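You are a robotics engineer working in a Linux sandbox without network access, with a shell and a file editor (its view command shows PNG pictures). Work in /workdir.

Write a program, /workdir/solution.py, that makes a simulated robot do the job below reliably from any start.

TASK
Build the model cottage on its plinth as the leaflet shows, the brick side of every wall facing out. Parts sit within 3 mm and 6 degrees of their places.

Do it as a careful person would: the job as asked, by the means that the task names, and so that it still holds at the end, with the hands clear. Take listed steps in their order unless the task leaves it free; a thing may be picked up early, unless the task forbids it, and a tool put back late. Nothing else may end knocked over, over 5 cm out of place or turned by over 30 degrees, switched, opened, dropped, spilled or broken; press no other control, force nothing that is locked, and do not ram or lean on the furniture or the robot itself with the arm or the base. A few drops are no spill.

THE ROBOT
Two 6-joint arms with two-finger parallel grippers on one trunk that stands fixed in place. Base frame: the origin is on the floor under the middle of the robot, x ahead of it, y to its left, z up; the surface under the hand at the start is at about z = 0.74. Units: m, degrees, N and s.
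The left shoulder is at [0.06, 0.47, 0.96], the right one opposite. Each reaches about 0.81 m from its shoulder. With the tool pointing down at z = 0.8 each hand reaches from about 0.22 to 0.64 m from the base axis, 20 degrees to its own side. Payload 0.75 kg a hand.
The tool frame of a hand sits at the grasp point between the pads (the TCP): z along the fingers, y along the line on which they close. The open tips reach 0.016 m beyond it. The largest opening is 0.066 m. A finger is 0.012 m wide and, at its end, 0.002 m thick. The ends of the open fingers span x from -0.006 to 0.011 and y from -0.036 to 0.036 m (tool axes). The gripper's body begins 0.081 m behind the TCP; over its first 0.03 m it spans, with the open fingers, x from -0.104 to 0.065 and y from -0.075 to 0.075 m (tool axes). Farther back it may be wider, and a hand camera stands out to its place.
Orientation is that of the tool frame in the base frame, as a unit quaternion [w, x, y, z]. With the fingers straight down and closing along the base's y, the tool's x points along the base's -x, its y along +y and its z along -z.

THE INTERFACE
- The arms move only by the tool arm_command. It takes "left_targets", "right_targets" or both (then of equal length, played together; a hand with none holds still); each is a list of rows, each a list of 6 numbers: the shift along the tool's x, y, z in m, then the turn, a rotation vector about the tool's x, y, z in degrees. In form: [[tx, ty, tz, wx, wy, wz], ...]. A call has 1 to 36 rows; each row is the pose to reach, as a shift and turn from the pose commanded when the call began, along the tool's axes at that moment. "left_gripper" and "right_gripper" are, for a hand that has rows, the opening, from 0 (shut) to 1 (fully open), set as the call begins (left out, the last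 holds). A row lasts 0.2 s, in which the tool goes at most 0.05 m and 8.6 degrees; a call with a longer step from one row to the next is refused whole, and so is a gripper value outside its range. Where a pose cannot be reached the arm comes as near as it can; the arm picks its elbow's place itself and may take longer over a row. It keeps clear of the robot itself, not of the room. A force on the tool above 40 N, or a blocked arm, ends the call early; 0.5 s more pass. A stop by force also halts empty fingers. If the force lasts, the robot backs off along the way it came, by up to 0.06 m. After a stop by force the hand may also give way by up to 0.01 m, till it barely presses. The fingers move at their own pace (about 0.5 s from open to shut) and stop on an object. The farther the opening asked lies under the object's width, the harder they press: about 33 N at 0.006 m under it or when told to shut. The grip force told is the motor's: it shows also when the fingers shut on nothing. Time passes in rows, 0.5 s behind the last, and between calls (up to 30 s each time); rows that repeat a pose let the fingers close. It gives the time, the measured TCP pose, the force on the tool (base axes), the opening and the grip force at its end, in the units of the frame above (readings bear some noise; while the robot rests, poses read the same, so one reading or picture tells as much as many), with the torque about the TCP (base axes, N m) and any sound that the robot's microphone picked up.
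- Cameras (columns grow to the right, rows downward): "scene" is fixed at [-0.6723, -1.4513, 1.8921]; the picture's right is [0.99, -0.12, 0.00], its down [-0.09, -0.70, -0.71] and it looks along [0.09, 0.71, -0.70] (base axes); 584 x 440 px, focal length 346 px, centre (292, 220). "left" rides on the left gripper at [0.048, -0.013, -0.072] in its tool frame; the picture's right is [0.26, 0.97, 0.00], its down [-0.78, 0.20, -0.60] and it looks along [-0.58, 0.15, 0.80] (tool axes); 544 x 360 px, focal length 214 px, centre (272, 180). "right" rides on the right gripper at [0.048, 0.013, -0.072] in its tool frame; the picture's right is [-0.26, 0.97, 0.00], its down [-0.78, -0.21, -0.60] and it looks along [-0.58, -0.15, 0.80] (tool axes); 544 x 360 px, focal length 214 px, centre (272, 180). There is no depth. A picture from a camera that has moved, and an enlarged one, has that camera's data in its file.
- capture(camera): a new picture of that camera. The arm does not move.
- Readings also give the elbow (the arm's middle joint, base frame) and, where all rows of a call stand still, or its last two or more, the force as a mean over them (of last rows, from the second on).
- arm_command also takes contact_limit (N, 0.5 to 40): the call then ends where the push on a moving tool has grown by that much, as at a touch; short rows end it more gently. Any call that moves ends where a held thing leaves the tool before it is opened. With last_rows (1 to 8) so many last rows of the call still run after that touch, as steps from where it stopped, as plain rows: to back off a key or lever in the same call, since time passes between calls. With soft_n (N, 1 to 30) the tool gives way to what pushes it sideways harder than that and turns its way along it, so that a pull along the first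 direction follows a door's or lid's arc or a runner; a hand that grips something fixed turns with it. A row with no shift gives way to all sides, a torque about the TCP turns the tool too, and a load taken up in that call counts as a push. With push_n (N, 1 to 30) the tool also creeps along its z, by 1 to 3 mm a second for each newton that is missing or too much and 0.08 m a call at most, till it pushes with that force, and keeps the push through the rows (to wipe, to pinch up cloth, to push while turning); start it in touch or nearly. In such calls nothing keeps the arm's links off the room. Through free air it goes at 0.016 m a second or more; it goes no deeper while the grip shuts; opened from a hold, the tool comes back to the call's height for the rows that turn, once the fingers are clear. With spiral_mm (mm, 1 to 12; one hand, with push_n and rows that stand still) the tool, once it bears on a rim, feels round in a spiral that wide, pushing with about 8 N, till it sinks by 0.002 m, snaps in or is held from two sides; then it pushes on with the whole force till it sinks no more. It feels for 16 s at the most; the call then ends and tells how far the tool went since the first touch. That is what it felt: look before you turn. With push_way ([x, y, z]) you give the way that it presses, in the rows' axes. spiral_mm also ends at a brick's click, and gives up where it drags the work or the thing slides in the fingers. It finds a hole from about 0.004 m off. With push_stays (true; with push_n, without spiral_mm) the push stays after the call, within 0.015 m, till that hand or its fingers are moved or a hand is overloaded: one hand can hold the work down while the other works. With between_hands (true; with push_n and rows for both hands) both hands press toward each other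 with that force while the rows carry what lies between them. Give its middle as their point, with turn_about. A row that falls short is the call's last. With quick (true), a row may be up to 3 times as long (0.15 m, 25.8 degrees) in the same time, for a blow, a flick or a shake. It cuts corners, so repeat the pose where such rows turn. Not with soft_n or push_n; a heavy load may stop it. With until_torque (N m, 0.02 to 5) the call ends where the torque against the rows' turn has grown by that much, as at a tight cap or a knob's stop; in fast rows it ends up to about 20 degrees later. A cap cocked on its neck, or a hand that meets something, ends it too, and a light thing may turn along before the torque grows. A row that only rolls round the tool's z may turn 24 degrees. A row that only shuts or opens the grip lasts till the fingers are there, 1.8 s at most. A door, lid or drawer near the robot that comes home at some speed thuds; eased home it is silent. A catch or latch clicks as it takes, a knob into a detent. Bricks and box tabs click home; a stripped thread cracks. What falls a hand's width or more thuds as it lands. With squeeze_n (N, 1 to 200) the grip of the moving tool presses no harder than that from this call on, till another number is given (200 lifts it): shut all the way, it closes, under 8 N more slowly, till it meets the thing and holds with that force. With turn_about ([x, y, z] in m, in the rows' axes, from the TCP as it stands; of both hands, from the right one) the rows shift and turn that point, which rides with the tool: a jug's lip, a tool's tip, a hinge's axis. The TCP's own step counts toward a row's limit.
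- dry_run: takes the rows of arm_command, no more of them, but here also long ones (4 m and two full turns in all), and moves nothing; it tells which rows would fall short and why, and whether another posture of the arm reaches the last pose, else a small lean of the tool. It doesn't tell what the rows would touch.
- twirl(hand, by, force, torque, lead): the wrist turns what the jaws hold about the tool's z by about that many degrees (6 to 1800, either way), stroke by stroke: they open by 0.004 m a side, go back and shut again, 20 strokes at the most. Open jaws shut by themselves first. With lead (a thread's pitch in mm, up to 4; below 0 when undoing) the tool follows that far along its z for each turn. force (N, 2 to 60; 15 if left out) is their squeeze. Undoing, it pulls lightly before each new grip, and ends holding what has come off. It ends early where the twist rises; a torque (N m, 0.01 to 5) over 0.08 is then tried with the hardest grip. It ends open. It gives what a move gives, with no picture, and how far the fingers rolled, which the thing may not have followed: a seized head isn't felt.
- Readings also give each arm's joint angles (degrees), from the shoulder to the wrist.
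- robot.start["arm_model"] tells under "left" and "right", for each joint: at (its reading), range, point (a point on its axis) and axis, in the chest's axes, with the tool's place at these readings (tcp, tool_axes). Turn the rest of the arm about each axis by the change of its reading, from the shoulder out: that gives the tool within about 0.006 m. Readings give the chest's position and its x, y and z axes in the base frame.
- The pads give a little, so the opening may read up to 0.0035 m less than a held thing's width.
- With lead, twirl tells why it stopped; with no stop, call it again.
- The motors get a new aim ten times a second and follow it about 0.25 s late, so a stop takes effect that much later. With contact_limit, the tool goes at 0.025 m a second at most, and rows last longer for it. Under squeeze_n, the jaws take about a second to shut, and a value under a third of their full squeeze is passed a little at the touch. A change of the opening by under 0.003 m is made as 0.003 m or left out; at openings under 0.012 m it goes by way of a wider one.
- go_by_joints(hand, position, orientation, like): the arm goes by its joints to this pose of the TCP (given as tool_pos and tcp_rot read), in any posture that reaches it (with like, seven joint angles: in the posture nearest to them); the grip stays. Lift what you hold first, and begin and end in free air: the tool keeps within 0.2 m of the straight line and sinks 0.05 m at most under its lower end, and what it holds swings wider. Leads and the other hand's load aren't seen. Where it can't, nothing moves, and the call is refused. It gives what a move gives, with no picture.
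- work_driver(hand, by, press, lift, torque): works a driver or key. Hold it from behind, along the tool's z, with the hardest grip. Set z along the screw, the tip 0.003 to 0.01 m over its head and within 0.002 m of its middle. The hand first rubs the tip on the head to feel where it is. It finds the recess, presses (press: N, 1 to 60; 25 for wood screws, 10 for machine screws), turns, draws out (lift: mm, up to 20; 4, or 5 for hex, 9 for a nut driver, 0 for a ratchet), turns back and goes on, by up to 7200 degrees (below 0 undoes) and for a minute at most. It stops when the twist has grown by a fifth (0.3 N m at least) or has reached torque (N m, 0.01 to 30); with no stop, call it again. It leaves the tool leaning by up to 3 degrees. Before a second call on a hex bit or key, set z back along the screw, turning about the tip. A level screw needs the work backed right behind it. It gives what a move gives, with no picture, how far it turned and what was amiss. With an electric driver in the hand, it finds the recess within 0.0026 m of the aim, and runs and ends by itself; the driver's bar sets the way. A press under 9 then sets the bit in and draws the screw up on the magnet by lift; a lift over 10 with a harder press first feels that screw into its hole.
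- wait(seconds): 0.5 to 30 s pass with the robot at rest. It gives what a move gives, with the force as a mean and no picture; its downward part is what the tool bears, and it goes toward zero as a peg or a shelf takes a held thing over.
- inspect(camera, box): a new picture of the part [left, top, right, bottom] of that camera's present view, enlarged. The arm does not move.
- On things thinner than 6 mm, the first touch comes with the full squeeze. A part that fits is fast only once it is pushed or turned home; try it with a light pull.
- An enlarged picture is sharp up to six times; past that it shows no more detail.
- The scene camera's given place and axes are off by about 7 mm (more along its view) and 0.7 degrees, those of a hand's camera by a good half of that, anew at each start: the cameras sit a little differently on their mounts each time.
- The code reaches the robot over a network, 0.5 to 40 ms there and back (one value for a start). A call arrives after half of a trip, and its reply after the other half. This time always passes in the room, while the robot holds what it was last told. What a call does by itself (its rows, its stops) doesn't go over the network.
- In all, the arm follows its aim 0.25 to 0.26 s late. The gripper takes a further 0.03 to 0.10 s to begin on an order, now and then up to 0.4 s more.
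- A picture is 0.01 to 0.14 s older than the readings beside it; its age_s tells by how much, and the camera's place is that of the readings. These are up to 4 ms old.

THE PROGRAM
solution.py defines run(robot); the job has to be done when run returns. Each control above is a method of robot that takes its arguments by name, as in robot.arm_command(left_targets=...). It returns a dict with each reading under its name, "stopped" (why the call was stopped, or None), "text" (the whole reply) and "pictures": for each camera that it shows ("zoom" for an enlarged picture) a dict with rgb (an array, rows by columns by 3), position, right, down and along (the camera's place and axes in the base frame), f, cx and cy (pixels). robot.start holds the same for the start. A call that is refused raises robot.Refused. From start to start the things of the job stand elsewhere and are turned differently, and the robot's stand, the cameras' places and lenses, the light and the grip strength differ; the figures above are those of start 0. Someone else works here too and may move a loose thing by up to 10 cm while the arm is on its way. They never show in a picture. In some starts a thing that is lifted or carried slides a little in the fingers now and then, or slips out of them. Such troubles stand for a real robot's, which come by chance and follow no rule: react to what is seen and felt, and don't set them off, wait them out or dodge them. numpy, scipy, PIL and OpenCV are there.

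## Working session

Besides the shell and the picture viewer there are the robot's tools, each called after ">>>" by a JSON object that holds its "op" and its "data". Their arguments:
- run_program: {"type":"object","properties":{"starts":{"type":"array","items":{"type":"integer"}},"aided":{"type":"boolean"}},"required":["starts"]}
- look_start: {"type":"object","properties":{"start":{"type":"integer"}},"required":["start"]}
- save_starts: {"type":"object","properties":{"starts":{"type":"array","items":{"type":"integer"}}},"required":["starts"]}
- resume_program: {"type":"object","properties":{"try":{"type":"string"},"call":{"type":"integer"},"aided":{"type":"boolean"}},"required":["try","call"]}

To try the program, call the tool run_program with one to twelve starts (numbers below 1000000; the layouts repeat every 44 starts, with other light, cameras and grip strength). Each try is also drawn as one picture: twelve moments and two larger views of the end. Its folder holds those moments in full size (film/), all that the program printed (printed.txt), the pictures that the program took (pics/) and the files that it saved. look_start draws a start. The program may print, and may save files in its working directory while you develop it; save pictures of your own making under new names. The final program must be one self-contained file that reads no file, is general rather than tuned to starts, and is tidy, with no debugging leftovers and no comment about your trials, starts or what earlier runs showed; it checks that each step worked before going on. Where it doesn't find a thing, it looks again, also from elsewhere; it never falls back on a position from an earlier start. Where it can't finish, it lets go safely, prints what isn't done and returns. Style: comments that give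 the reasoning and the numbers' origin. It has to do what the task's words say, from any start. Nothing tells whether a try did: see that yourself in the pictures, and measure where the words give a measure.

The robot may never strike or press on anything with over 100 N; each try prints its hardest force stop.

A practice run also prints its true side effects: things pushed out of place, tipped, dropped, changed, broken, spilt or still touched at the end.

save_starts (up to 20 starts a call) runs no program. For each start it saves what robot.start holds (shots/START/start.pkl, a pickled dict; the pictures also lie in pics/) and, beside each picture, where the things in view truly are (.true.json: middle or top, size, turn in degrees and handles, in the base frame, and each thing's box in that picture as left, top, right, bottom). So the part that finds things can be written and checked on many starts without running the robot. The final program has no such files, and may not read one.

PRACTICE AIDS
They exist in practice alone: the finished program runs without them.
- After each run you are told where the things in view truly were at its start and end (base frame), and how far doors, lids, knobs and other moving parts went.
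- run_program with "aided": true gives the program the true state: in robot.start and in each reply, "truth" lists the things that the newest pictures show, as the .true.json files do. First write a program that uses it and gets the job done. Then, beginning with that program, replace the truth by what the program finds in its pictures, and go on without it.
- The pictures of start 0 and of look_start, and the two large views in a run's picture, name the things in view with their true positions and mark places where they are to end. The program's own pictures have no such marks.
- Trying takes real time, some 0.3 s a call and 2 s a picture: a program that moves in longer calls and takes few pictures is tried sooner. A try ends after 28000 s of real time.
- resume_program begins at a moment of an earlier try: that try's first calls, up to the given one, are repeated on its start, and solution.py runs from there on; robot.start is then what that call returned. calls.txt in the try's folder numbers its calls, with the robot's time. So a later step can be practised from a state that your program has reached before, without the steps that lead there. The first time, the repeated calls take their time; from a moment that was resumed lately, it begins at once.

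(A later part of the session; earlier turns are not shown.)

View /tmp/a.jpg

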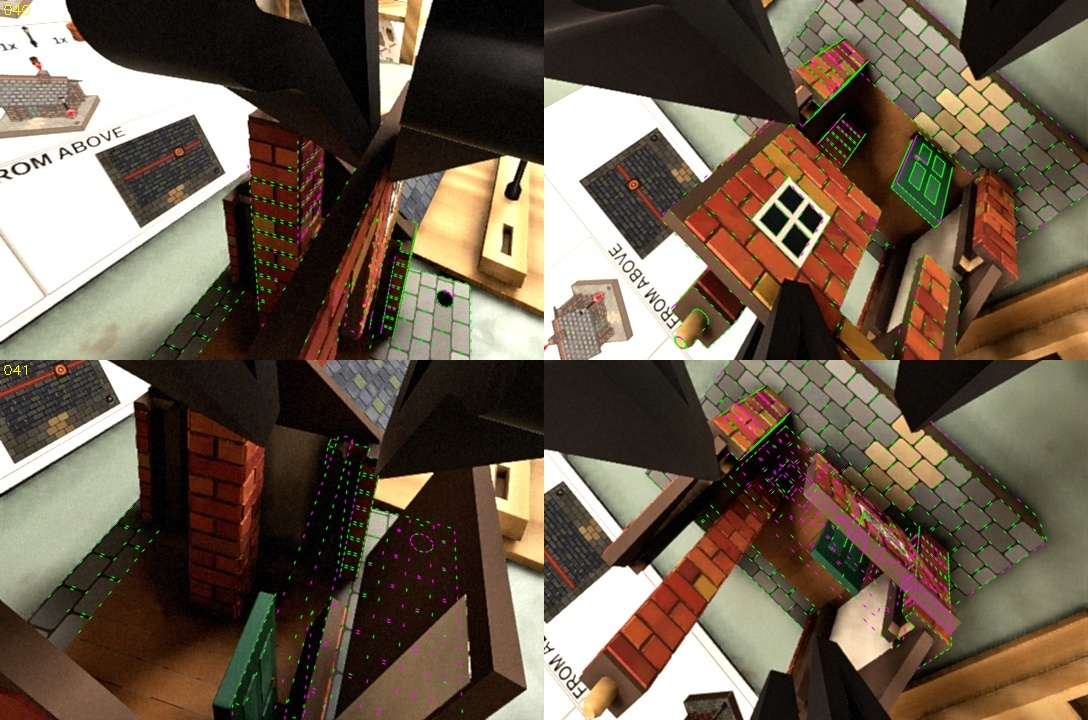

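```bash
cd /workdir; wc -l src/*; cat src/head.txt; cat src/a_geometry.py src/b_shape.py
```

```text
      0 src/__pycache__
    175 src/a_geometry.py
    113 src/b_shape.py
    293 src/c_kit.py
     42 src/c_robot.py
    327 src/d_fit.py
     71 src/e_kinematics.py
    166 src/f_arm.py
     53 src/g_plinth.py
    225 src/h_room.py
      8 src/head.txt
    237 src/i_plan.py
    166 src/j_look.py
    237 src/j_search.py
    197 src/k_survey.py
    155 src/l_build.py
    116 src/m_main.py
   2581 total
"""Builds the model cottage on its plinth, in the order of the leaflet.

The arms are soft and their readings are degrees off, so everything rests on the hands' cameras:
models of the parts are fitted to the edges in their pictures. The plinth first serves to calibrate
the arms. Then each part is measured before it is gripped, again over its place (with the other hand
watching from the side), and once more when it has been let go. After any trouble the robot draws
back, looks the whole kit over, searches for what is missing and goes on from there.
"""
import contextlib
import copy
import functools
import itertools
import typing

import cv2
import numpy as np
from scipy.linalg import hadamard
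from scipy.optimize import least_squares
from scipy.sparse.csgraph import dijkstra
from scipy.spatial import ConvexHull
from scipy.spatial.transform import Rotation

# ----------------------------------------------------------------------------
# Poses: 4 x 4 matrices, in metres. A small change of a pose is six numbers,
# a turn about the pose's own origin and a shift, both along the base axes.
# ----------------------------------------------------------------------------
MM = 1e-3
DEG = np.pi / 180
EX, EY, EZ = np.eye(3)
RANDOM = np.random.default_rng(0)


def unit(v):
    v = np.asarray(v, float)
    return v / np.maximum(np.linalg.norm(v, axis=-1, keepdims=True), 1e-12)


def cross(a, b):
    """np.cross without its overhead."""
    return np.stack([a[..., 1] * b[..., 2] - a[..., 2] * b[..., 1],
                     a[..., 2] * b[..., 0] - a[..., 0] * b[..., 2],
                     a[..., 0] * b[..., 1] - a[..., 1] * b[..., 0]], -1)


def rot(vector):
    """Rotation matrices of one or many rotation vectors (radians)."""
    vector = np.asarray(vector, float)
    if vector.ndim == 1:
        return cv2.Rodrigues(vector)[0]
    return Rotation.from_rotvec(vector.reshape(-1, 3)).as_matrix().reshape(vector.shape + (3,))


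def rotvec(R):
    return Rotation.from_matrix(R).as_rotvec()


def pose(p=(0, 0, 0), R=np.eye(3)):
    p, R = np.asarray(p, float), np.asarray(R, float)
    T = np.zeros(np.broadcast_shapes(p.shape[:-1], R.shape[:-2]) + (4, 4))
    T[..., :3, :3], T[..., :3, 3], T[..., 3, 3] = R, p, 1
    return T


def upright(x, y, z, yaw=0.0):
    return pose((x, y, z), rot(EZ * yaw))


def inv(T):
    R = np.swapaxes(T[..., :3, :3], -1, -2)
    return pose(-(R @ T[..., :3, 3:])[..., 0], R)


def apply(T, points):
    return np.asarray(points) @ T[:3, :3].T + T[:3, 3]


def shifted(T, shift):
    return pose(T[..., :3, 3] + shift, T[..., :3, :3])


def nudged(T, change):
    change = np.asarray(change, float)
    return pose(T[..., :3, 3] + change[..., 3:], rot(change[..., :3]) @ T[..., :3, :3])


def change_to(A, B):
    """The change that takes pose A to pose B."""
    turn = rotvec(B[..., :3, :3] @ np.swapaxes(A[..., :3, :3], -1, -2))
    return np.concatenate([turn, B[..., :3, 3] - A[..., :3, 3]], -1)


def apart(A, B):
    """Distance and angle between two poses."""
    d = change_to(A, B)
    return np.linalg.norm(d[..., 3:], axis=-1), np.linalg.norm(d[..., :3], axis=-1)


def yaw_of(T):
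    return np.arctan2(T[1, 0], T[0, 0])


def spread(turn, shift):
    """Six standard deviations from degrees and millimetres (one value or three each)."""
    return np.r_[np.broadcast_to(turn, 3) * DEG, np.broadcast_to(shift, 3) * MM]


def distinct(ways):
    """Directions without those that repeat an earlier one or its opposite."""
    ways = unit(ways)
    return ways[~np.triu(np.abs(ways @ ways.T) > 0.9995, 1).any(0)]


class Solid:
    """A convex body, for hiding and for collisions."""

    def __init__(self, corners):
        hull = ConvexHull(corners)
        self.corners = np.asarray(corners, float)[hull.vertices]
        keep = np.unique(hull.equations.round(5), axis=0, return_index=True)[1]
        self.planes = hull.equations[keep]      # inside where n.x + d <= 0
        self.middle = (self.corners.min(0) + self.corners.max(0)) / 2
        self.radius = np.linalg.norm(self.corners - self.middle, axis=1).max()
        self.normals = distinct(self.planes[:, :3])
        on = np.abs(self.corners @ self.planes[:, :3].T + self.planes[:, 3]) < 1e-6
        a, b = np.nonzero(np.triu(on @ on.T.astype(int) >= 2, 1))
        self.ways = distinct(self.corners[a] - self.corners[b])

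    def gap(self, other, T):
        """The widest gap to another body, whose poses in this one's axes are T (separating axes)."""
        turn = np.swapaxes(T[:, :3, :3], 1, 2)
        crossed = cross((other.ways @ turn)[:, :, None], self.ways).reshape(len(T), -1, 3)
        axes = np.concatenate([self.normals + 0 * T[:, :1, :3], other.normals @ turn,
                               unit(crossed + 1e-9 * self.normals[0])], 1).transpose(0, 2, 1)
        mine, theirs = self.corners @ axes, (other.corners @ turn + T[:, None, :3, 3]) @ axes
        return np.maximum(theirs.min(1) - mine.max(1), mine.min(1) - theirs.max(1)).max(1)

    def near(self, points):
        return ((points @ self.planes[:, :3].T + self.planes[:, 3]).max(-1) < 0.01).any()

    def entry(self, eyes, points, grow):
        """Where sight lines enter the body, grown by so much: as a share of the way from the eye
        to the point, or 1 where they do not."""
        ray = points - eyes
        eyes = eyes + 0 * ray
        along = np.clip((ray * (self.middle - eyes)).sum(1) / (ray * ray).sum(1), 0, 1)
        miss = eyes + along[:, None] * ray - self.middle
        near = np.flatnonzero((miss * miss).sum(1) < (self.radius + 2 * abs(grow)) ** 2)
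        share = np.ones(len(points))
        if len(near):
            start = eyes[near] @ self.planes[:, :3].T + self.planes[:, 3] - grow
            rate = ray[near] @ self.planes[:, :3].T
            t = -start / np.where(np.abs(rate) < 1e-12, 1e-12, rate)
            enter = np.where(rate < 0, t, 0).max(1)
            leave = np.where(rate >= 0, t, 1).min(1)
            # A camera's own housing hides nothing.
            share[near] = np.where((enter < leave) & (start.max(1) > 0.004), enter, 1)
        return share


def clearance(moving, fixed, cap):
    """The least gap, up to `cap`, between moving bodies [(solid, n poses)] and fixed ones [(solid, pose)]."""
    gaps = np.full(len(moving[0][1]), cap)
    bounds = np.array([(c.min(0), c.max(0)) for c in (apply(T, solid.corners) for solid, T in fixed)])
    for solid, T in moving if len(gaps) else ():
        corners = solid.corners @ np.swapaxes(T[:, :3, :3], 1, 2) + T[:, None, :3, 3]
        low, high = corners.min(1), corners.max(1)
        for k in np.flatnonzero(np.maximum(low.min(0) - bounds[:, 1], bounds[:, 0] - high.max(0)).max(1) < cap):
            least = np.maximum(low - bounds[k, 1], bounds[k, 0] - high).max(1)
            near = np.flatnonzero((least < gaps) & (gaps > 0))
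            if len(near):
                gap = fixed[k][0].gap(solid, inv(fixed[k][1]) @ T[near])
                gaps[near] = np.minimum(gaps[near], np.maximum(least[near], gap))
    return gaps


def box_corners(x, y, z):
    return np.array(list(itertools.product(x, y, z)), float)


def grid(x, y, z, pitch):
    """Points that fill a rectangle, at one or more heights."""
    steps = [np.arange(low, high + 1e-9, pitch) for low, high in (x, y)]
    return np.stack(np.meshgrid(*steps, z), -1).reshape(-1, 3)
from a_geometry import *  # DEV

# ----------------------------------------------------------------------------
# Shapes: what a thing looks like (edges, coloured patches) and the room it takes.
# ----------------------------------------------------------------------------
# How the logarithm of (red, green, blue) changes across an edge, toward its marked side.
BRIGHTER = unit([1, 1, 1])
BRICKIER = unit([1, 0.3, 0])
WARMER = unit([1, 0, -1])
ANY = np.zeros(3)
MATERIALS = ["table", "wood", "cobble", "floor", "brick", "mortar", "tenon", "plaster",
             "slate", "clay", "green", "black"]


class Shape:
    """Built in millimetres, kept in metres."""

    def __init__(self, pitch=4.0):
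        self.pitch = pitch      # spacing of the points along edges
        self.solids, self.rounds, self._edges, self._fine, self._patches = [], [], [], [], []

    def edge(self, a, b, face, other=None, side=None, tone=ANY, fine=False):
        """A straight edge on one face, or between two. `tone` is the change of colour toward
        `side`. Fine edges repeat every few millimetres and so help only a fit that is nearly right."""
        a, b = np.array(a, float), np.array(b, float)
        n = max(1, round(np.linalg.norm(b - a) / self.pitch))
        face = unit(face)
        other = face if other is None else unit(other)
        side = -unit(face + other) if side is None else unit(side)
        for t in (np.arange(n) + 0.5) / n:
            self._edges.append([(a + t * (b - a)) * MM, unit(b - a), side, tone, face, other])
            self._fine.append(fine)

    def outline(self, corners, face, tone, skip=(), fine=False):
        """The border of a flat convex figure whose inside differs from its ground by `tone`."""
        corners = np.array(corners, float)
        for i, (a, b) in enumerate(zip(corners, np.roll(corners, -1, 0))):
            if i not in skip:
                side = np.cross(face, b - a)
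                self.edge(a, b, face, side=side * np.sign(side @ (corners.mean(0) - a)), tone=tone, fine=fine)

    def patch(self, corners, face, material, where=None):
        """A rectangle of one material; `where` picks the points that belong to it."""
        corner, u, _, v = np.array(corners, float)
        u, v = u - corner, v - corner
        nu, nv = (max(1, round(np.linalg.norm(w) / (1.8 * self.pitch))) for w in (u, v))
        area = np.linalg.norm(np.cross(u, v)) / (nu * nv) * MM * MM
        for i, j in itertools.product(range(nu), range(nv)):
            p = corner + u * (i + 0.5) / nu + v * (j + 0.5) / nv
            if where is None or where(p):
                self._patches.append(np.r_[p * MM, unit(face), area, MATERIALS.index(material)])

    def solid(self, corners):
        self.solids.append(Solid(np.array(corners, float) * MM))

    def creases(self, corners, rise, skip=(), ends=(0, 1), material=None):
        """The edges of a figure swept along `rise`, but for the sides in `skip`; the figure's
        corners run anticlockwise as seen from the end of `rise`."""
        low, rise = np.array(corners, float), np.array(rise, float)
        walls = unit(np.cross(np.roll(low, -1, 0) - low, rise))
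        for i, (a, b) in enumerate(zip(low, np.roll(low, -1, 0))):
            if np.cross(walls[i - 1], walls[i]) @ rise > 0 and not {i, (i - 1) % len(low)} & set(skip):
                self.edge(a, a + rise, walls[i], walls[i - 1])
            if i not in skip:
                for end in ends:
                    self.edge(a + end * rise, b + end * rise, walls[i], rise * (2 * end - 1))
                if material:
                    self.patch([a, b, b + rise, a + rise], walls[i], material)

    def box(self, x, y, z, material=None, ends=(0, 1)):
        self.solid(box_corners(x, y, z))
        self.creases(level(x, y, z[0]), (0, 0, z[1] - z[0]), ends=ends, material=material)
        for end in ends if material else ():
            self.patch(level(x, y, z[end]), EZ * (2 * end - 1), material)

    def turned(self, z, radius, material, rims=(0, 1)):
        """A cylinder or cone about the z axis: heights and radii at its two ends."""
        self.solid(np.r_[circle(0, 0, z[0], radius[0], 8), circle(0, 0, z[1], radius[1], 8)])
        share = np.linspace(0, 1, 2 * max(1, round((z[1] - z[0]) / self.pitch)) + 1)[1::2]
        self.rounds.append(((z[0] + share * (z[1] - z[0])) * MM, (radius[0] + share * (radius[1] - radius[0])) * MM,
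                            (radius[1] - radius[0]) / (z[1] - z[0])))
        for end in rims:
            ring = circle(0, 0, z[end], radius[end], 16)
            for a, b in zip(ring, np.roll(ring, -1, 0)):
                self.edge(a, b, (a + b) * [1, 1, 0], EZ * (2 * end - 1))
        low, high = (circle(0, 0, height, sum(radius) / 2, 8) for height in z)
        for i in range(8):
            self.patch([low[i - 1], low[i], high[i], high[i - 1]], (low[i - 1] + low[i]) * [1, 1, 0], material)

    def finish(self):
        self.edges, self.fine = np.array(self._edges).reshape(-1, 6, 3), np.array(self._fine, bool)
        self.patches = np.array(self._patches).reshape(-1, 8)
        self.corners = np.concatenate([s.corners for s in self.solids])
        self.bounds = Solid(box_corners(*zip(self.corners.min(0), self.corners.max(0))))
        self.middle = self.bounds.middle
        return self


def level(x, y, z):
    """The corners of a level rectangle."""
    return np.array([(x[0], y[0], z), (x[1], y[0], z), (x[1], y[1], z), (x[0], y[1], z)], float)


def panel(x, y, z):
    """The corners of an upright rectangle along x."""
    return level(x, z, y)[:, [0, 2, 1]]


def circle(x, y, z, radius, n=12):
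    """A polygon whose sides touch the circle at their middles."""
    a = (np.arange(n) + 0.5) * 2 * np.pi / n
    r = radius / np.cos(np.pi / n)
    return np.c_[x + r * np.cos(a), y + r * np.sin(a), np.full(n, z)]wc: src/__pycache__: Is a directory
```

```bash
cd /workdir; cat src/c_kit.py src/c_robot.py
```

```text
from b_shape import *  # DEV

# ----------------------------------------------------------------------------
# The kit, in millimetres, as measured in close pictures. A part's z = 0 is the level
# of the plinth's top when it is built in; its front (bricks, door knob) faces -y.
# ----------------------------------------------------------------------------
TABLE = 0.74
PLINTH_TOP = TABLE + 0.026
PIER_SOCKETS = [(-65, -26), (65, -26), (65, 64), (-65, 64)]
STACK_SOCKET, DOOR_SLOT, LAMP_HOLE = (30, 19), (-22, -18.4), (88.5, -68)
FLOOR, PATH = ((-65, 65), (-26, 64)), ((-37, -1), (-86, -26))
HOLES = [((x - u, x + u), (y - v, y + v)) for (x, y), u, v in
         [(p, 10.5, 10.5) for p in PIER_SOCKETS + [STACK_SOCKET]] + [(DOOR_SLOT, 17.7, 4.2), (LAMP_HOLE, 6, 6)]]
COURSE, BRICK, JOINT, RELIEF = 9, 21, 0.7, 0.7     # half a joint; how far bricks stand proud
QUARTERS = [rot(EZ * k * np.pi / 2).round() for k in range(4)]


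def within(x, y, areas, by=0.0):
    return np.any([(u[0] - by < x) & (x < u[1] + by) & (v[0] - by < y) & (y < v[1] + by) for u, v in areas], 0)


def plinth_shape():
    """Origin: the middle of the top; x to the right and y away, seen from the door."""
    s = Shape(6)
    s.box((-105, 105), (-86, 86), (-26, 0))
    for x, y in HOLES[:-1]:
        s.outline(level(x, y, 0), EZ, -BRIGHTER)
    s.outline(circle(*LAMP_HOLE, 0, 6), EZ, -BRIGHTER)
    for a, b, side in (((-53, -26), (53, -26), EY), ((-53, 64), (53, 64), -EY),
                       ((-65, -14), (-65, 52), EX), ((65, -14), (65, 52), -EX)):
        s.edge(a + (0,), b + (0,), EZ, side=side, tone=WARMER)
    s.patch(level(*FLOOR, 0), EZ, "floor", lambda p: not within(p[0], p[1], HOLES, 2))
    s.patch(level((-105, 105), (-86, 86), 0), EZ, "cobble", lambda p: not within(p[0], p[1], HOLES + [FLOOR, PATH], 5))
    for row in range(14):
        y = -86 + (row + 0.5) * 172 / 14
        for x in np.arange(-96 - 9 * (row % 2), 106, 18):
            for side, half in ((EX, 8.4), (-EX, 8.4), (EY, 5.55), (-EY, 5.55)):
                p = np.array([x, y, 0]) - side * half
                if abs(p[0]) < 103 and abs(p[1]) < 84 and not within(p[0], p[1], HOLES + [FLOOR], 2.5):
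                    way = np.cross(EZ, side)
                    s.edge(p - way, p + way, EZ, side=side, tone=BRIGHTER, fine=True)
    return s.finish()


def add_courses(s, x, y, rows, turn):
    """The level joints on a column's side."""
    s.patch(panel(x, y, (0, rows * COURSE)) @ turn.T, turn @ -EY, "brick")
    for row in range(rows):
        face = panel((x[0] + 1, x[1] - 1), y - RELIEF, (row * COURSE + JOINT, (row + 1) * COURSE - JOINT))
        s.outline(face @ turn.T, turn @ -EY, BRICKIER, fine=True, skip=(1, 3) + (0,) * (row == 0) + (2,) * (row == rows - 1))


def add_tenon(s, depth):
    s.solid(box_corners((-9, 9), (-9, 9), (-depth, 0)))
    s.creases(level((-9, 9), (-9, 9), 1.5 - depth), (0, 0, depth - 1.5), ends=(0,), material="tenon")
    s.patch(level((-9, 9), (-9, 9), -depth), -EZ, "tenon")


def pier_shape():
    """The grooves face +x and +y, as on the front left corner."""
    s = Shape(3.5)
    half, groove, back, mouth, top = 11.3, 3.55, 6, 5.65, 72
    for x, y in (((-half, back), (-half, back)), ((groove, half), (groove, half)),
                 ((-half, half), (-half, -groove)), ((-half, -groove), (-half, half))):
        s.solid(box_corners(x, y, (0, top)))
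    add_tenon(s, 15)
    out = half + RELIEF / 2
    for turn, swap in ((QUARTERS[0], [0, 1, 2]), (QUARTERS[3], [1, 0, 2])):
        add_courses(s, (-half, half), -half, 8, turn)
        add_courses(s, (-half, -groove) if swap[0] == 0 else (groove, half), -half, 8, QUARTERS[1 + swap[0]])

        def edge(a, b, *faces):
            s.edge(*(np.array(v, float)[swap] for v in (a, b) + faces))

        edge((-half, -out, top), (half, -out, top), -EY, EZ)
        edge((-half, -out, 0), (half, -out, 0), -EY, -EZ)
        edge((out, -out, 0), (out, -out, top), EX, -EY)
        edge((out, -half, 0), (out, -groove, 0), EX, -EZ)
        edge((half, groove, 0), (half, half, 0), EX, -EZ)
        edge((out, -half, top), (out, -mouth, top), EX, EZ)
        edge((half, mouth, top), (half, half, top), EX, EZ)
        edge((out, -groove - 0.3, 0), (out, -groove - 0.3, top - 4), EX, EY)
        edge((half, groove, 0), (half, groove, top - 4), EX, -EY)
        rim = np.array([(half, -mouth, top), (back - 0.7, -mouth, top), (back - 0.7, mouth, top), (half, mouth, top)])
        s.outline(rim[:, swap], EZ, ANY, skip=(3,))
        s.patch(np.array([(half, -3, 0), (half, half, 0), (half, half, top), (half, -3, top)])[:, swap], EX[swap], "mortar")
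    s.edge((-out, -out, 0), (-out, -out, top), -EX, -EY)
    s.edge((half, half, 0), (half, half, top), EX, EY)
    s.patch(level((-half, back), (-half, back), top), EZ, "mortar")
    return s.finish()


def add_bricks(s, half, rows, gaps):
    """Running bond from the left on the front of a wall; `gaps` are left bare."""
    def bare(x, z):
        return abs(x) > (half(z) if callable(half) else half) or bool(gaps) and within(x, z, gaps)

    left = -(half(rows[0] * COURSE) if callable(half) else half)
    s.patch(panel((left, -left), -3, (rows[0] * COURSE, rows[1] * COURSE)), -EY, "brick", lambda p: not bare(p[0], p[2]))
    for row in range(*rows):
        z = (row + 0.5) * COURSE
        for x in np.arange(left + BRICK / 2 * (1 - row % 2), -left + BRICK / 2, BRICK):
            for dx, dz, side in [(dx, sign * 3.8, -sign * EZ) for dx in (-5, 5) for sign in (-1, 1)] + [(-9.8, 0, EX), (9.8, 0, -EX)]:
                p, way = np.array([x + dx, -3.5, z + dz]), np.cross(EY, side)
                if not any(bare(p[0] + k * side[0], p[2] + k * side[2]) for k in (-2, 2)) and p[2] > 1:
                    s.edge(p - way, p + way, -EY, side=side, tone=BRICKIER, fine=True)


def add_window(s, x):
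    s.outline(panel((x - 12.4, x + 12.4), -3.9, (26.7, 54)), -EY, BRIGHTER)
    for u, z in itertools.product((x - 5.6, x + 5.6), (34.1, 46.7)):
        s.outline(panel((u - 4.4, u + 4.4), -3.8, (z - 4.95, z + 4.95)), -EY, -BRIGHTER, fine=True)
    return (x - 12.5, x + 12.5), (26.5, 54.5)


def add_slab(s, outline, field, plastered):
    """A wall's outline (x, z), the ends of its brickwork, and the plaster on its back."""
    s.creases([(x, 3, z) for x, z in outline], (0, -6, 0), material="mortar")
    for sign in (-1, 1):
        s.edge((sign * (field - JOINT), -3.3, 0), (sign * (field - JOINT), -3.3, 72), -EY, side=-sign * EX, tone=BRICKIER)
    back = panel((-field, field), 3.2, (plastered, 72))
    s.outline(back, EY, BRIGHTER, skip=(0,) * (plastered == 0) + (2,) * (len(outline) != 9))
    s.patch(back, EY, "plaster")


def wall_shape(doorway):
    s = Shape(5)
    x = 58.5
    if doorway:
        for u, z in (((-x, -36.2), (0, 72)), ((-7.8, x), (0, 72)), ((-37, -7), (54, 72))):
            s.solid(box_corners(u, (-3, 3), z))
        add_slab(s, [(-x, 0), (-36.2, 0), (-36.2, 54), (-7.8, 54), (-7.8, 0), (x, 0), (x, 72), (-x, 72)], 52.5, 54)
        s.patch(panel((-x, x), 3, (0, 54)), EY, "mortar", lambda p: not -36 < p[0] < -8)
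        gaps = [((-36, -8), (-1, 54)), add_window(s, 23.5)]
    else:
        s.solid(box_corners((-x, x), (-3, 3), (0, 72)))
        add_slab(s, [(-x, 0), (x, 0), (x, 72), (-x, 72)], 52.5, 0)
        gaps = [(u, (row * COURSE, (row + 1) * COURSE)) for row, u in
                enumerate([(0, 21), (-10.5, 10.5), (-21, 21), (-31.5, 31.5), (-21, 42)], 3)]
        s.patch(panel((-x, x), -3, (0, 72)), -EY, "mortar", lambda p: within(p[0], p[2], gaps))
        for u, z in gaps:
            s.outline(panel(u, -3.3, z), -EY, -BRICKIER, skip=(0, 2))
    add_bricks(s, 52.5, (0, 8), gaps + [((-x, x), (72, 80))])
    return s.finish()


def gable_shape():
    s = Shape(5)
    x, eaves, apex = 38.5, 54.5, 121
    head = [(eaves, 72), (eaves, 74), (0, apex), (-eaves, 74), (-eaves, 72)]
    s.solid(box_corners((-x, x), (-3, 3), (0, 72)))
    s.solid([(u, y, z) for u, z in head for y in (-3, 3)])
    add_slab(s, [(-x, 0), (x, 0), (x, 72)] + head + [(-x, 72)], 32.5, 0)

    def half(z):
        return min(eaves, (apex - z) * eaves / 47)

    s.patch(panel((-eaves, eaves), 3, (72, apex)), EY, "mortar", lambda p: abs(p[0]) < half(p[2]))
    add_bricks(s, 32.5, (0, 8), [add_window(s, 0)])
    add_bricks(s, half, (8, 13), [])
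    return s.finish()


def door_shape():
    s = Shape(3)
    s.box((-16, 16), (-2.5, 2.5), (-10, 58), "green")
    for x, z in itertools.product(((-9.8, -2), (2, 9.8)), ((5, 22), (28, 49.5))):
        s.outline(panel(x, -2.8, z), -EY, BRIGHTER, fine=True)
    s.outline(circle(10.5, 25, -3.5, 1.4, 6)[:, [0, 2, 1]], -EY, WARMER, fine=True)
    return s.finish()


def stack_shape():
    s = Shape(4)
    s.box((-10.5, 10.5), (-10.5, 10.5), (0, 153))
    s.patch(level((-10.3, 10.3), (-10.3, 10.3), 153), EZ, "mortar")
    for turn in QUARTERS:
        add_courses(s, (-10.3, 10.3), -10.3, 17, turn)
    add_tenon(s, 16)
    s.turned((153, 161.5), (3.8, 3.8), "tenon", rims=(0,))
    s.turned((161.5, 163), (3.8, 2.4), "tenon", rims=(1,))
    return s.finish()


def lamp_shape():
    s = Shape(3)
    for z, radius, material, rims in (
            ((-15, 0), (4.4, 4.4), "black", (0,)), ((0, 12), (7.8, 7.8), "black", (0,)),
            ((12, 18.5), (7.8, 4), "black", ()), ((18.5, 58.5), (4, 4), "black", ()),
            ((58.5, 74), (6.5, 6.5), "plaster", (0,)), ((74, 75.5), (8.5, 8.5), "black", (0,)),
            ((75.5, 82), (8.5, 1.5), "black", (0,))):
        s.turned(z, radius, material, rims)
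    return s.finish()


def pot_shape():
    s = Shape(2)
    s.turned((0, 4.5), (9, 9), "clay", (0,))
    s.turned((4.5, 20), (8, 8), "clay", ())
    s.turned((20, 24), (9, 9), "clay", (0, 1))
    s.outline(circle(0, 0, 24, 4.4, 16), EZ, -BRIGHTER)
    s.outline(circle(0, 0, 0, 5.4, 16), -EZ, -BRIGHTER)
    s.patch(level((-9, 9), (-9, 9), 24), EZ, "clay", lambda p: 5 < np.hypot(p[0], p[1]) < 9)
    return s.finish()


ROOF_APEX = 56.5      # of the underside, above the lower edge of the eaves


def roof_shape():
    """Origin: in the middle between the lower edges of the eaves."""
    s = Shape(6)
    half, hole, eaves, lip, thick, crest, fin = 86, (17.5, 42.5), 65, (68, 4), 6.5, 72, 5
    slope = ROOF_APEX / eaves
    up, hole_edge = unit([0, slope, 1]), ROOF_APEX + thick - 12.5 * slope
    for sign in (-1, 1):
        def section(y, x):
            return np.array([(x, y, ROOF_APEX - y * slope), (x, eaves, 0), (x, *lip),
                             (x, y, ROOF_APEX + thick - y * slope)]) * [1, sign, 1]

        for y, x in ((0, (-half, hole[0])), (0, (hole[1], half)), (12.5, hole)):
            s.solid(np.r_[section(y, x[0]), section(y, x[1])])
        s.creases(section(0, -sign * half), (2 * half * sign, 0, 0), skip=(3,))
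        s.patch(np.r_[section(8, -half)[2:], section(8, half)[:1:-1]], up * [1, sign, 1], "slate",
                lambda p: not (hole[0] < p[0] < hole[1] and abs(p[1]) < 13))
        s.patch(np.r_[section(0, -half)[:2], section(0, half)[1::-1]], -up * [1, sign, 1], "black")
        foot = ROOF_APEX + thick - fin * slope
        rim = np.array([(hole[0], fin, foot), (hole[0], 12.5, hole_edge), (hole[1], 12.5, hole_edge), (hole[1], fin, foot)])
        s.outline(rim * [1, sign, 1], up * [1, sign, 1], ANY, skip=(3,))
        for x in ((-half, hole[0]), (hole[1], half)):
            s.edge((x[0], sign * fin, foot), (x[1], sign * fin, foot), sign * EY, side=EZ, tone=WARMER)
            if sign > 0:
                ridge = [(fin, foot), (fin, crest - 2.4), (fin - 2.2, crest), (2.2 - fin, crest), (-fin, crest - 2.4), (-fin, foot)]
                s.solid([(u, y, z) for u in x for y, z in ridge])
                s.creases([(x[0], y, z) for y, z in ridge], (x[1] - x[0], 0, 0), skip=(5,), material="clay")
    return s.finish()


def board_shape(rails):
    """Origin: on the table under the middle. Rails: x, y, height, and the holes in them."""
    s = Shape(9)
    s.box((-125, 125), (-145, 145), (0, 8), "wood", ends=(1,))
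    for x, y, height, holes in rails:
        s.box(x, y, (8, height), "wood", ends=(1,))
        for u, v, a, b in holes:
            s.outline(level((u - a, u + a), (v - b, v + b), height), EZ, -BRIGHTER)
    return s.finish()


def leaflet_shape():
    """A card that leans back by 30 degrees, and the room of its stand. Origin: under the middle of its lower edge."""
    s = Shape(10)
    card = np.array([(-212, 0, 2), (212, 0, 2), (212, 151, 264), (-212, 151, 264)])
    s.outline(card, (0, -262, 151), ANY)
    s.solid(np.r_[card, box_corners((-212, 212), (200,), (0, 264))])
    for material in MATERIALS:      # its pictures show them all
        s.patch(card / 100, EZ, material)
    return s.finish()


PIER_RACK = [(85, y) for y in (-108, -36, 36, 108)]
WALL_RACK = {"doorway wall": -115, "weathered wall": -50, "first gable": 25, "second gable": 100}
SHAPES = {
    "plinth": plinth_shape(), "pier": pier_shape(), "doorway wall": wall_shape(True),
    "weathered wall": wall_shape(False), "gable": gable_shape(), "door": door_shape(), "stack": stack_shape(),
    "lamp post": lamp_shape(), "pot": pot_shape(), "roof": roof_shape(), "leaflet": leaflet_shape(),
    "wall board": board_shape([((68, 102), (-130, 130), 26, [(x, y, 11, 11) for x, y in PIER_RACK])] + [
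        ((-117, 21), (y - 12, y + 12), 30, [(-48, y, 41 if "gable" in name else 61, 5.5)]) for name, y in WALL_RACK.items()]),
    "roof board": board_shape([((-119, 119), (-102, -68), 26, [(-85, -85, 17.7, 4.2)])])}


def site(x, y, yaw=0, z=0):
    return upright(x * MM, y * MM, z * MM, yaw * DEG)


# Where the parts are kept on the two boards. The piers may be anywhere round the wall board.
RACKS = {"wall board": {name: site(-48, y, 0, 10) for name, y in WALL_RACK.items()},
         "roof board": {"door": site(-85, -85, 0, 26), "stack": site(85, -85, 0, 26), "lamp post": site(-20, -85, 0, 26),
                        "pot": site(100, -12, 0, 8), "roof": site(-20, 60, 0, 8)}}
# The leaflet's steps: the parts of a step, and their places on the plinth. Like parts may swap.
# Door and stack are one step there; the door comes first, as the stack would be in the hand's way.
# For the same reason the back piers come before the front ones.
STEPS = [
    (["door"], [site(*DOOR_SLOT)]),
    (["stack"], [site(*STACK_SOCKET)]),
    ([f"pier {k + 1}" for k in range(4)], [site(*PIER_SOCKETS[k], 90 * k) for k in (2, 3, 1, 0)]),
    (["first gable", "second gable"], [site(-65, 19, -90), site(65, 19, 90)]),
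    (["doorway wall"], [site(0, -26)]),
    (["weathered wall"], [site(0, 64, 180)]),
    (["roof"], [site(0, 19, 0, 121 - ROOF_APEX)]),
    (["lamp post"], [site(*LAMP_HOLE)]),
    (["pot"], [site(*STACK_SOCKET, 0, 153)])]
NAMES = [name for names, _ in STEPS for name in names]
from c_kit import *  # DEV


def block_shape(*bodies):
    s = Shape()
    for corners in bodies:
        s.solid(corners)
    return s.finish()


@functools.lru_cache(maxsize=None)
def hand_shape(side, opening):
    """A hand in the tool's axes, its fingers so many whole millimetres apart; measured in
    pictures from the other hand."""
    finger = (np.r_[box_corners((-3, 7), (0, 2), (16,)), box_corners((-18, 19), (4, 21.5), (-30,)),
                    box_corners((-27, 27), (5, 28), (-52,))],
              box_corners((12, 32), (5, 26), (-55, -39)), np.r_[box_corners((-25, 25), (4, 28), (-60, -52)),
                                                               box_corners((-17, 17), (4, 28), (-76,))])
    lens = np.array([55, -14 if side == "left" else 14, -81])
    return block_shape(
        *((corners + [0, opening / 2, 0]) * [1, sign, 1] for corners in finger for sign in (1, -1)),
        np.r_[box_corners((-18, 18), (-76, 76), (-98, -74)), box_corners((-24, 24), (-25, 25), (-98, -80))],  # rail
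        box_corners((-70, 16), (-23, 23), (-136, -85)),                                      # motor
        box_corners((-23, 23), (-23, 23), (-13, 13)) @ rot(EY * 25 * DEG).T + [-86, 0, -117],  # idle camera
        box_corners((-9, 9), (-9, 9), (-9, 9)) @ rot(EY * -36 * DEG).T + lens,               # camera
        box_corners((25, 50), (lens[1] - 4, lens[1] + 4), (-90, -78)),                       # its stalk
        np.r_[circle(0, 0, -132, 38, 8), circle(0, 0, -230, 38, 8)])                         # wrist


FOREARM_SHAPE = block_shape(np.r_[circle(0, 0, -30, 36, 8), circle(0, 0, 300, 36, 8)])
# The table, and the robot's own platform and mast (base axes).
SURROUNDINGS = block_shape(box_corners((100, 1500), (-1200, 1200), (600, 1000 * TABLE)),
                           box_corners((-300, 140), (-560, 560), (600, 980)),
                           box_corners((-300, 100), (-130, 130), (980, 1900)))
# Until the kit has been looked at, or while a part is missing, the hands stay over the tallest part (the
# stack on the plinth), farther out over the leaflet, and off the nearest that the room's sides can be.
UNKNOWN = block_shape(box_corners((200, 900), (-700, 700), (700, 930)), box_corners((700, 900), (-400, 400), (700, 1020)),
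                      box_corners((-300, 900), (645, 700), (700, 2000)), box_corners((450, 900), (-700, -620), (700, 2000)))
# Other things lie beyond the boards at either side; then come the room's wall on the left and a shelf
# on the right. Origin: on the table midway between the boards.
OUTSKIRTS = block_shape(box_corners((-150, 480), (-800, -440), (0, 50)), box_corners((-150, 480), (520, 800), (0, 50)),
                        box_corners((-800, 480), (715, 800), (0, 1200)), box_corners((80, 480), (-800, -740), (0, 1200)))
```

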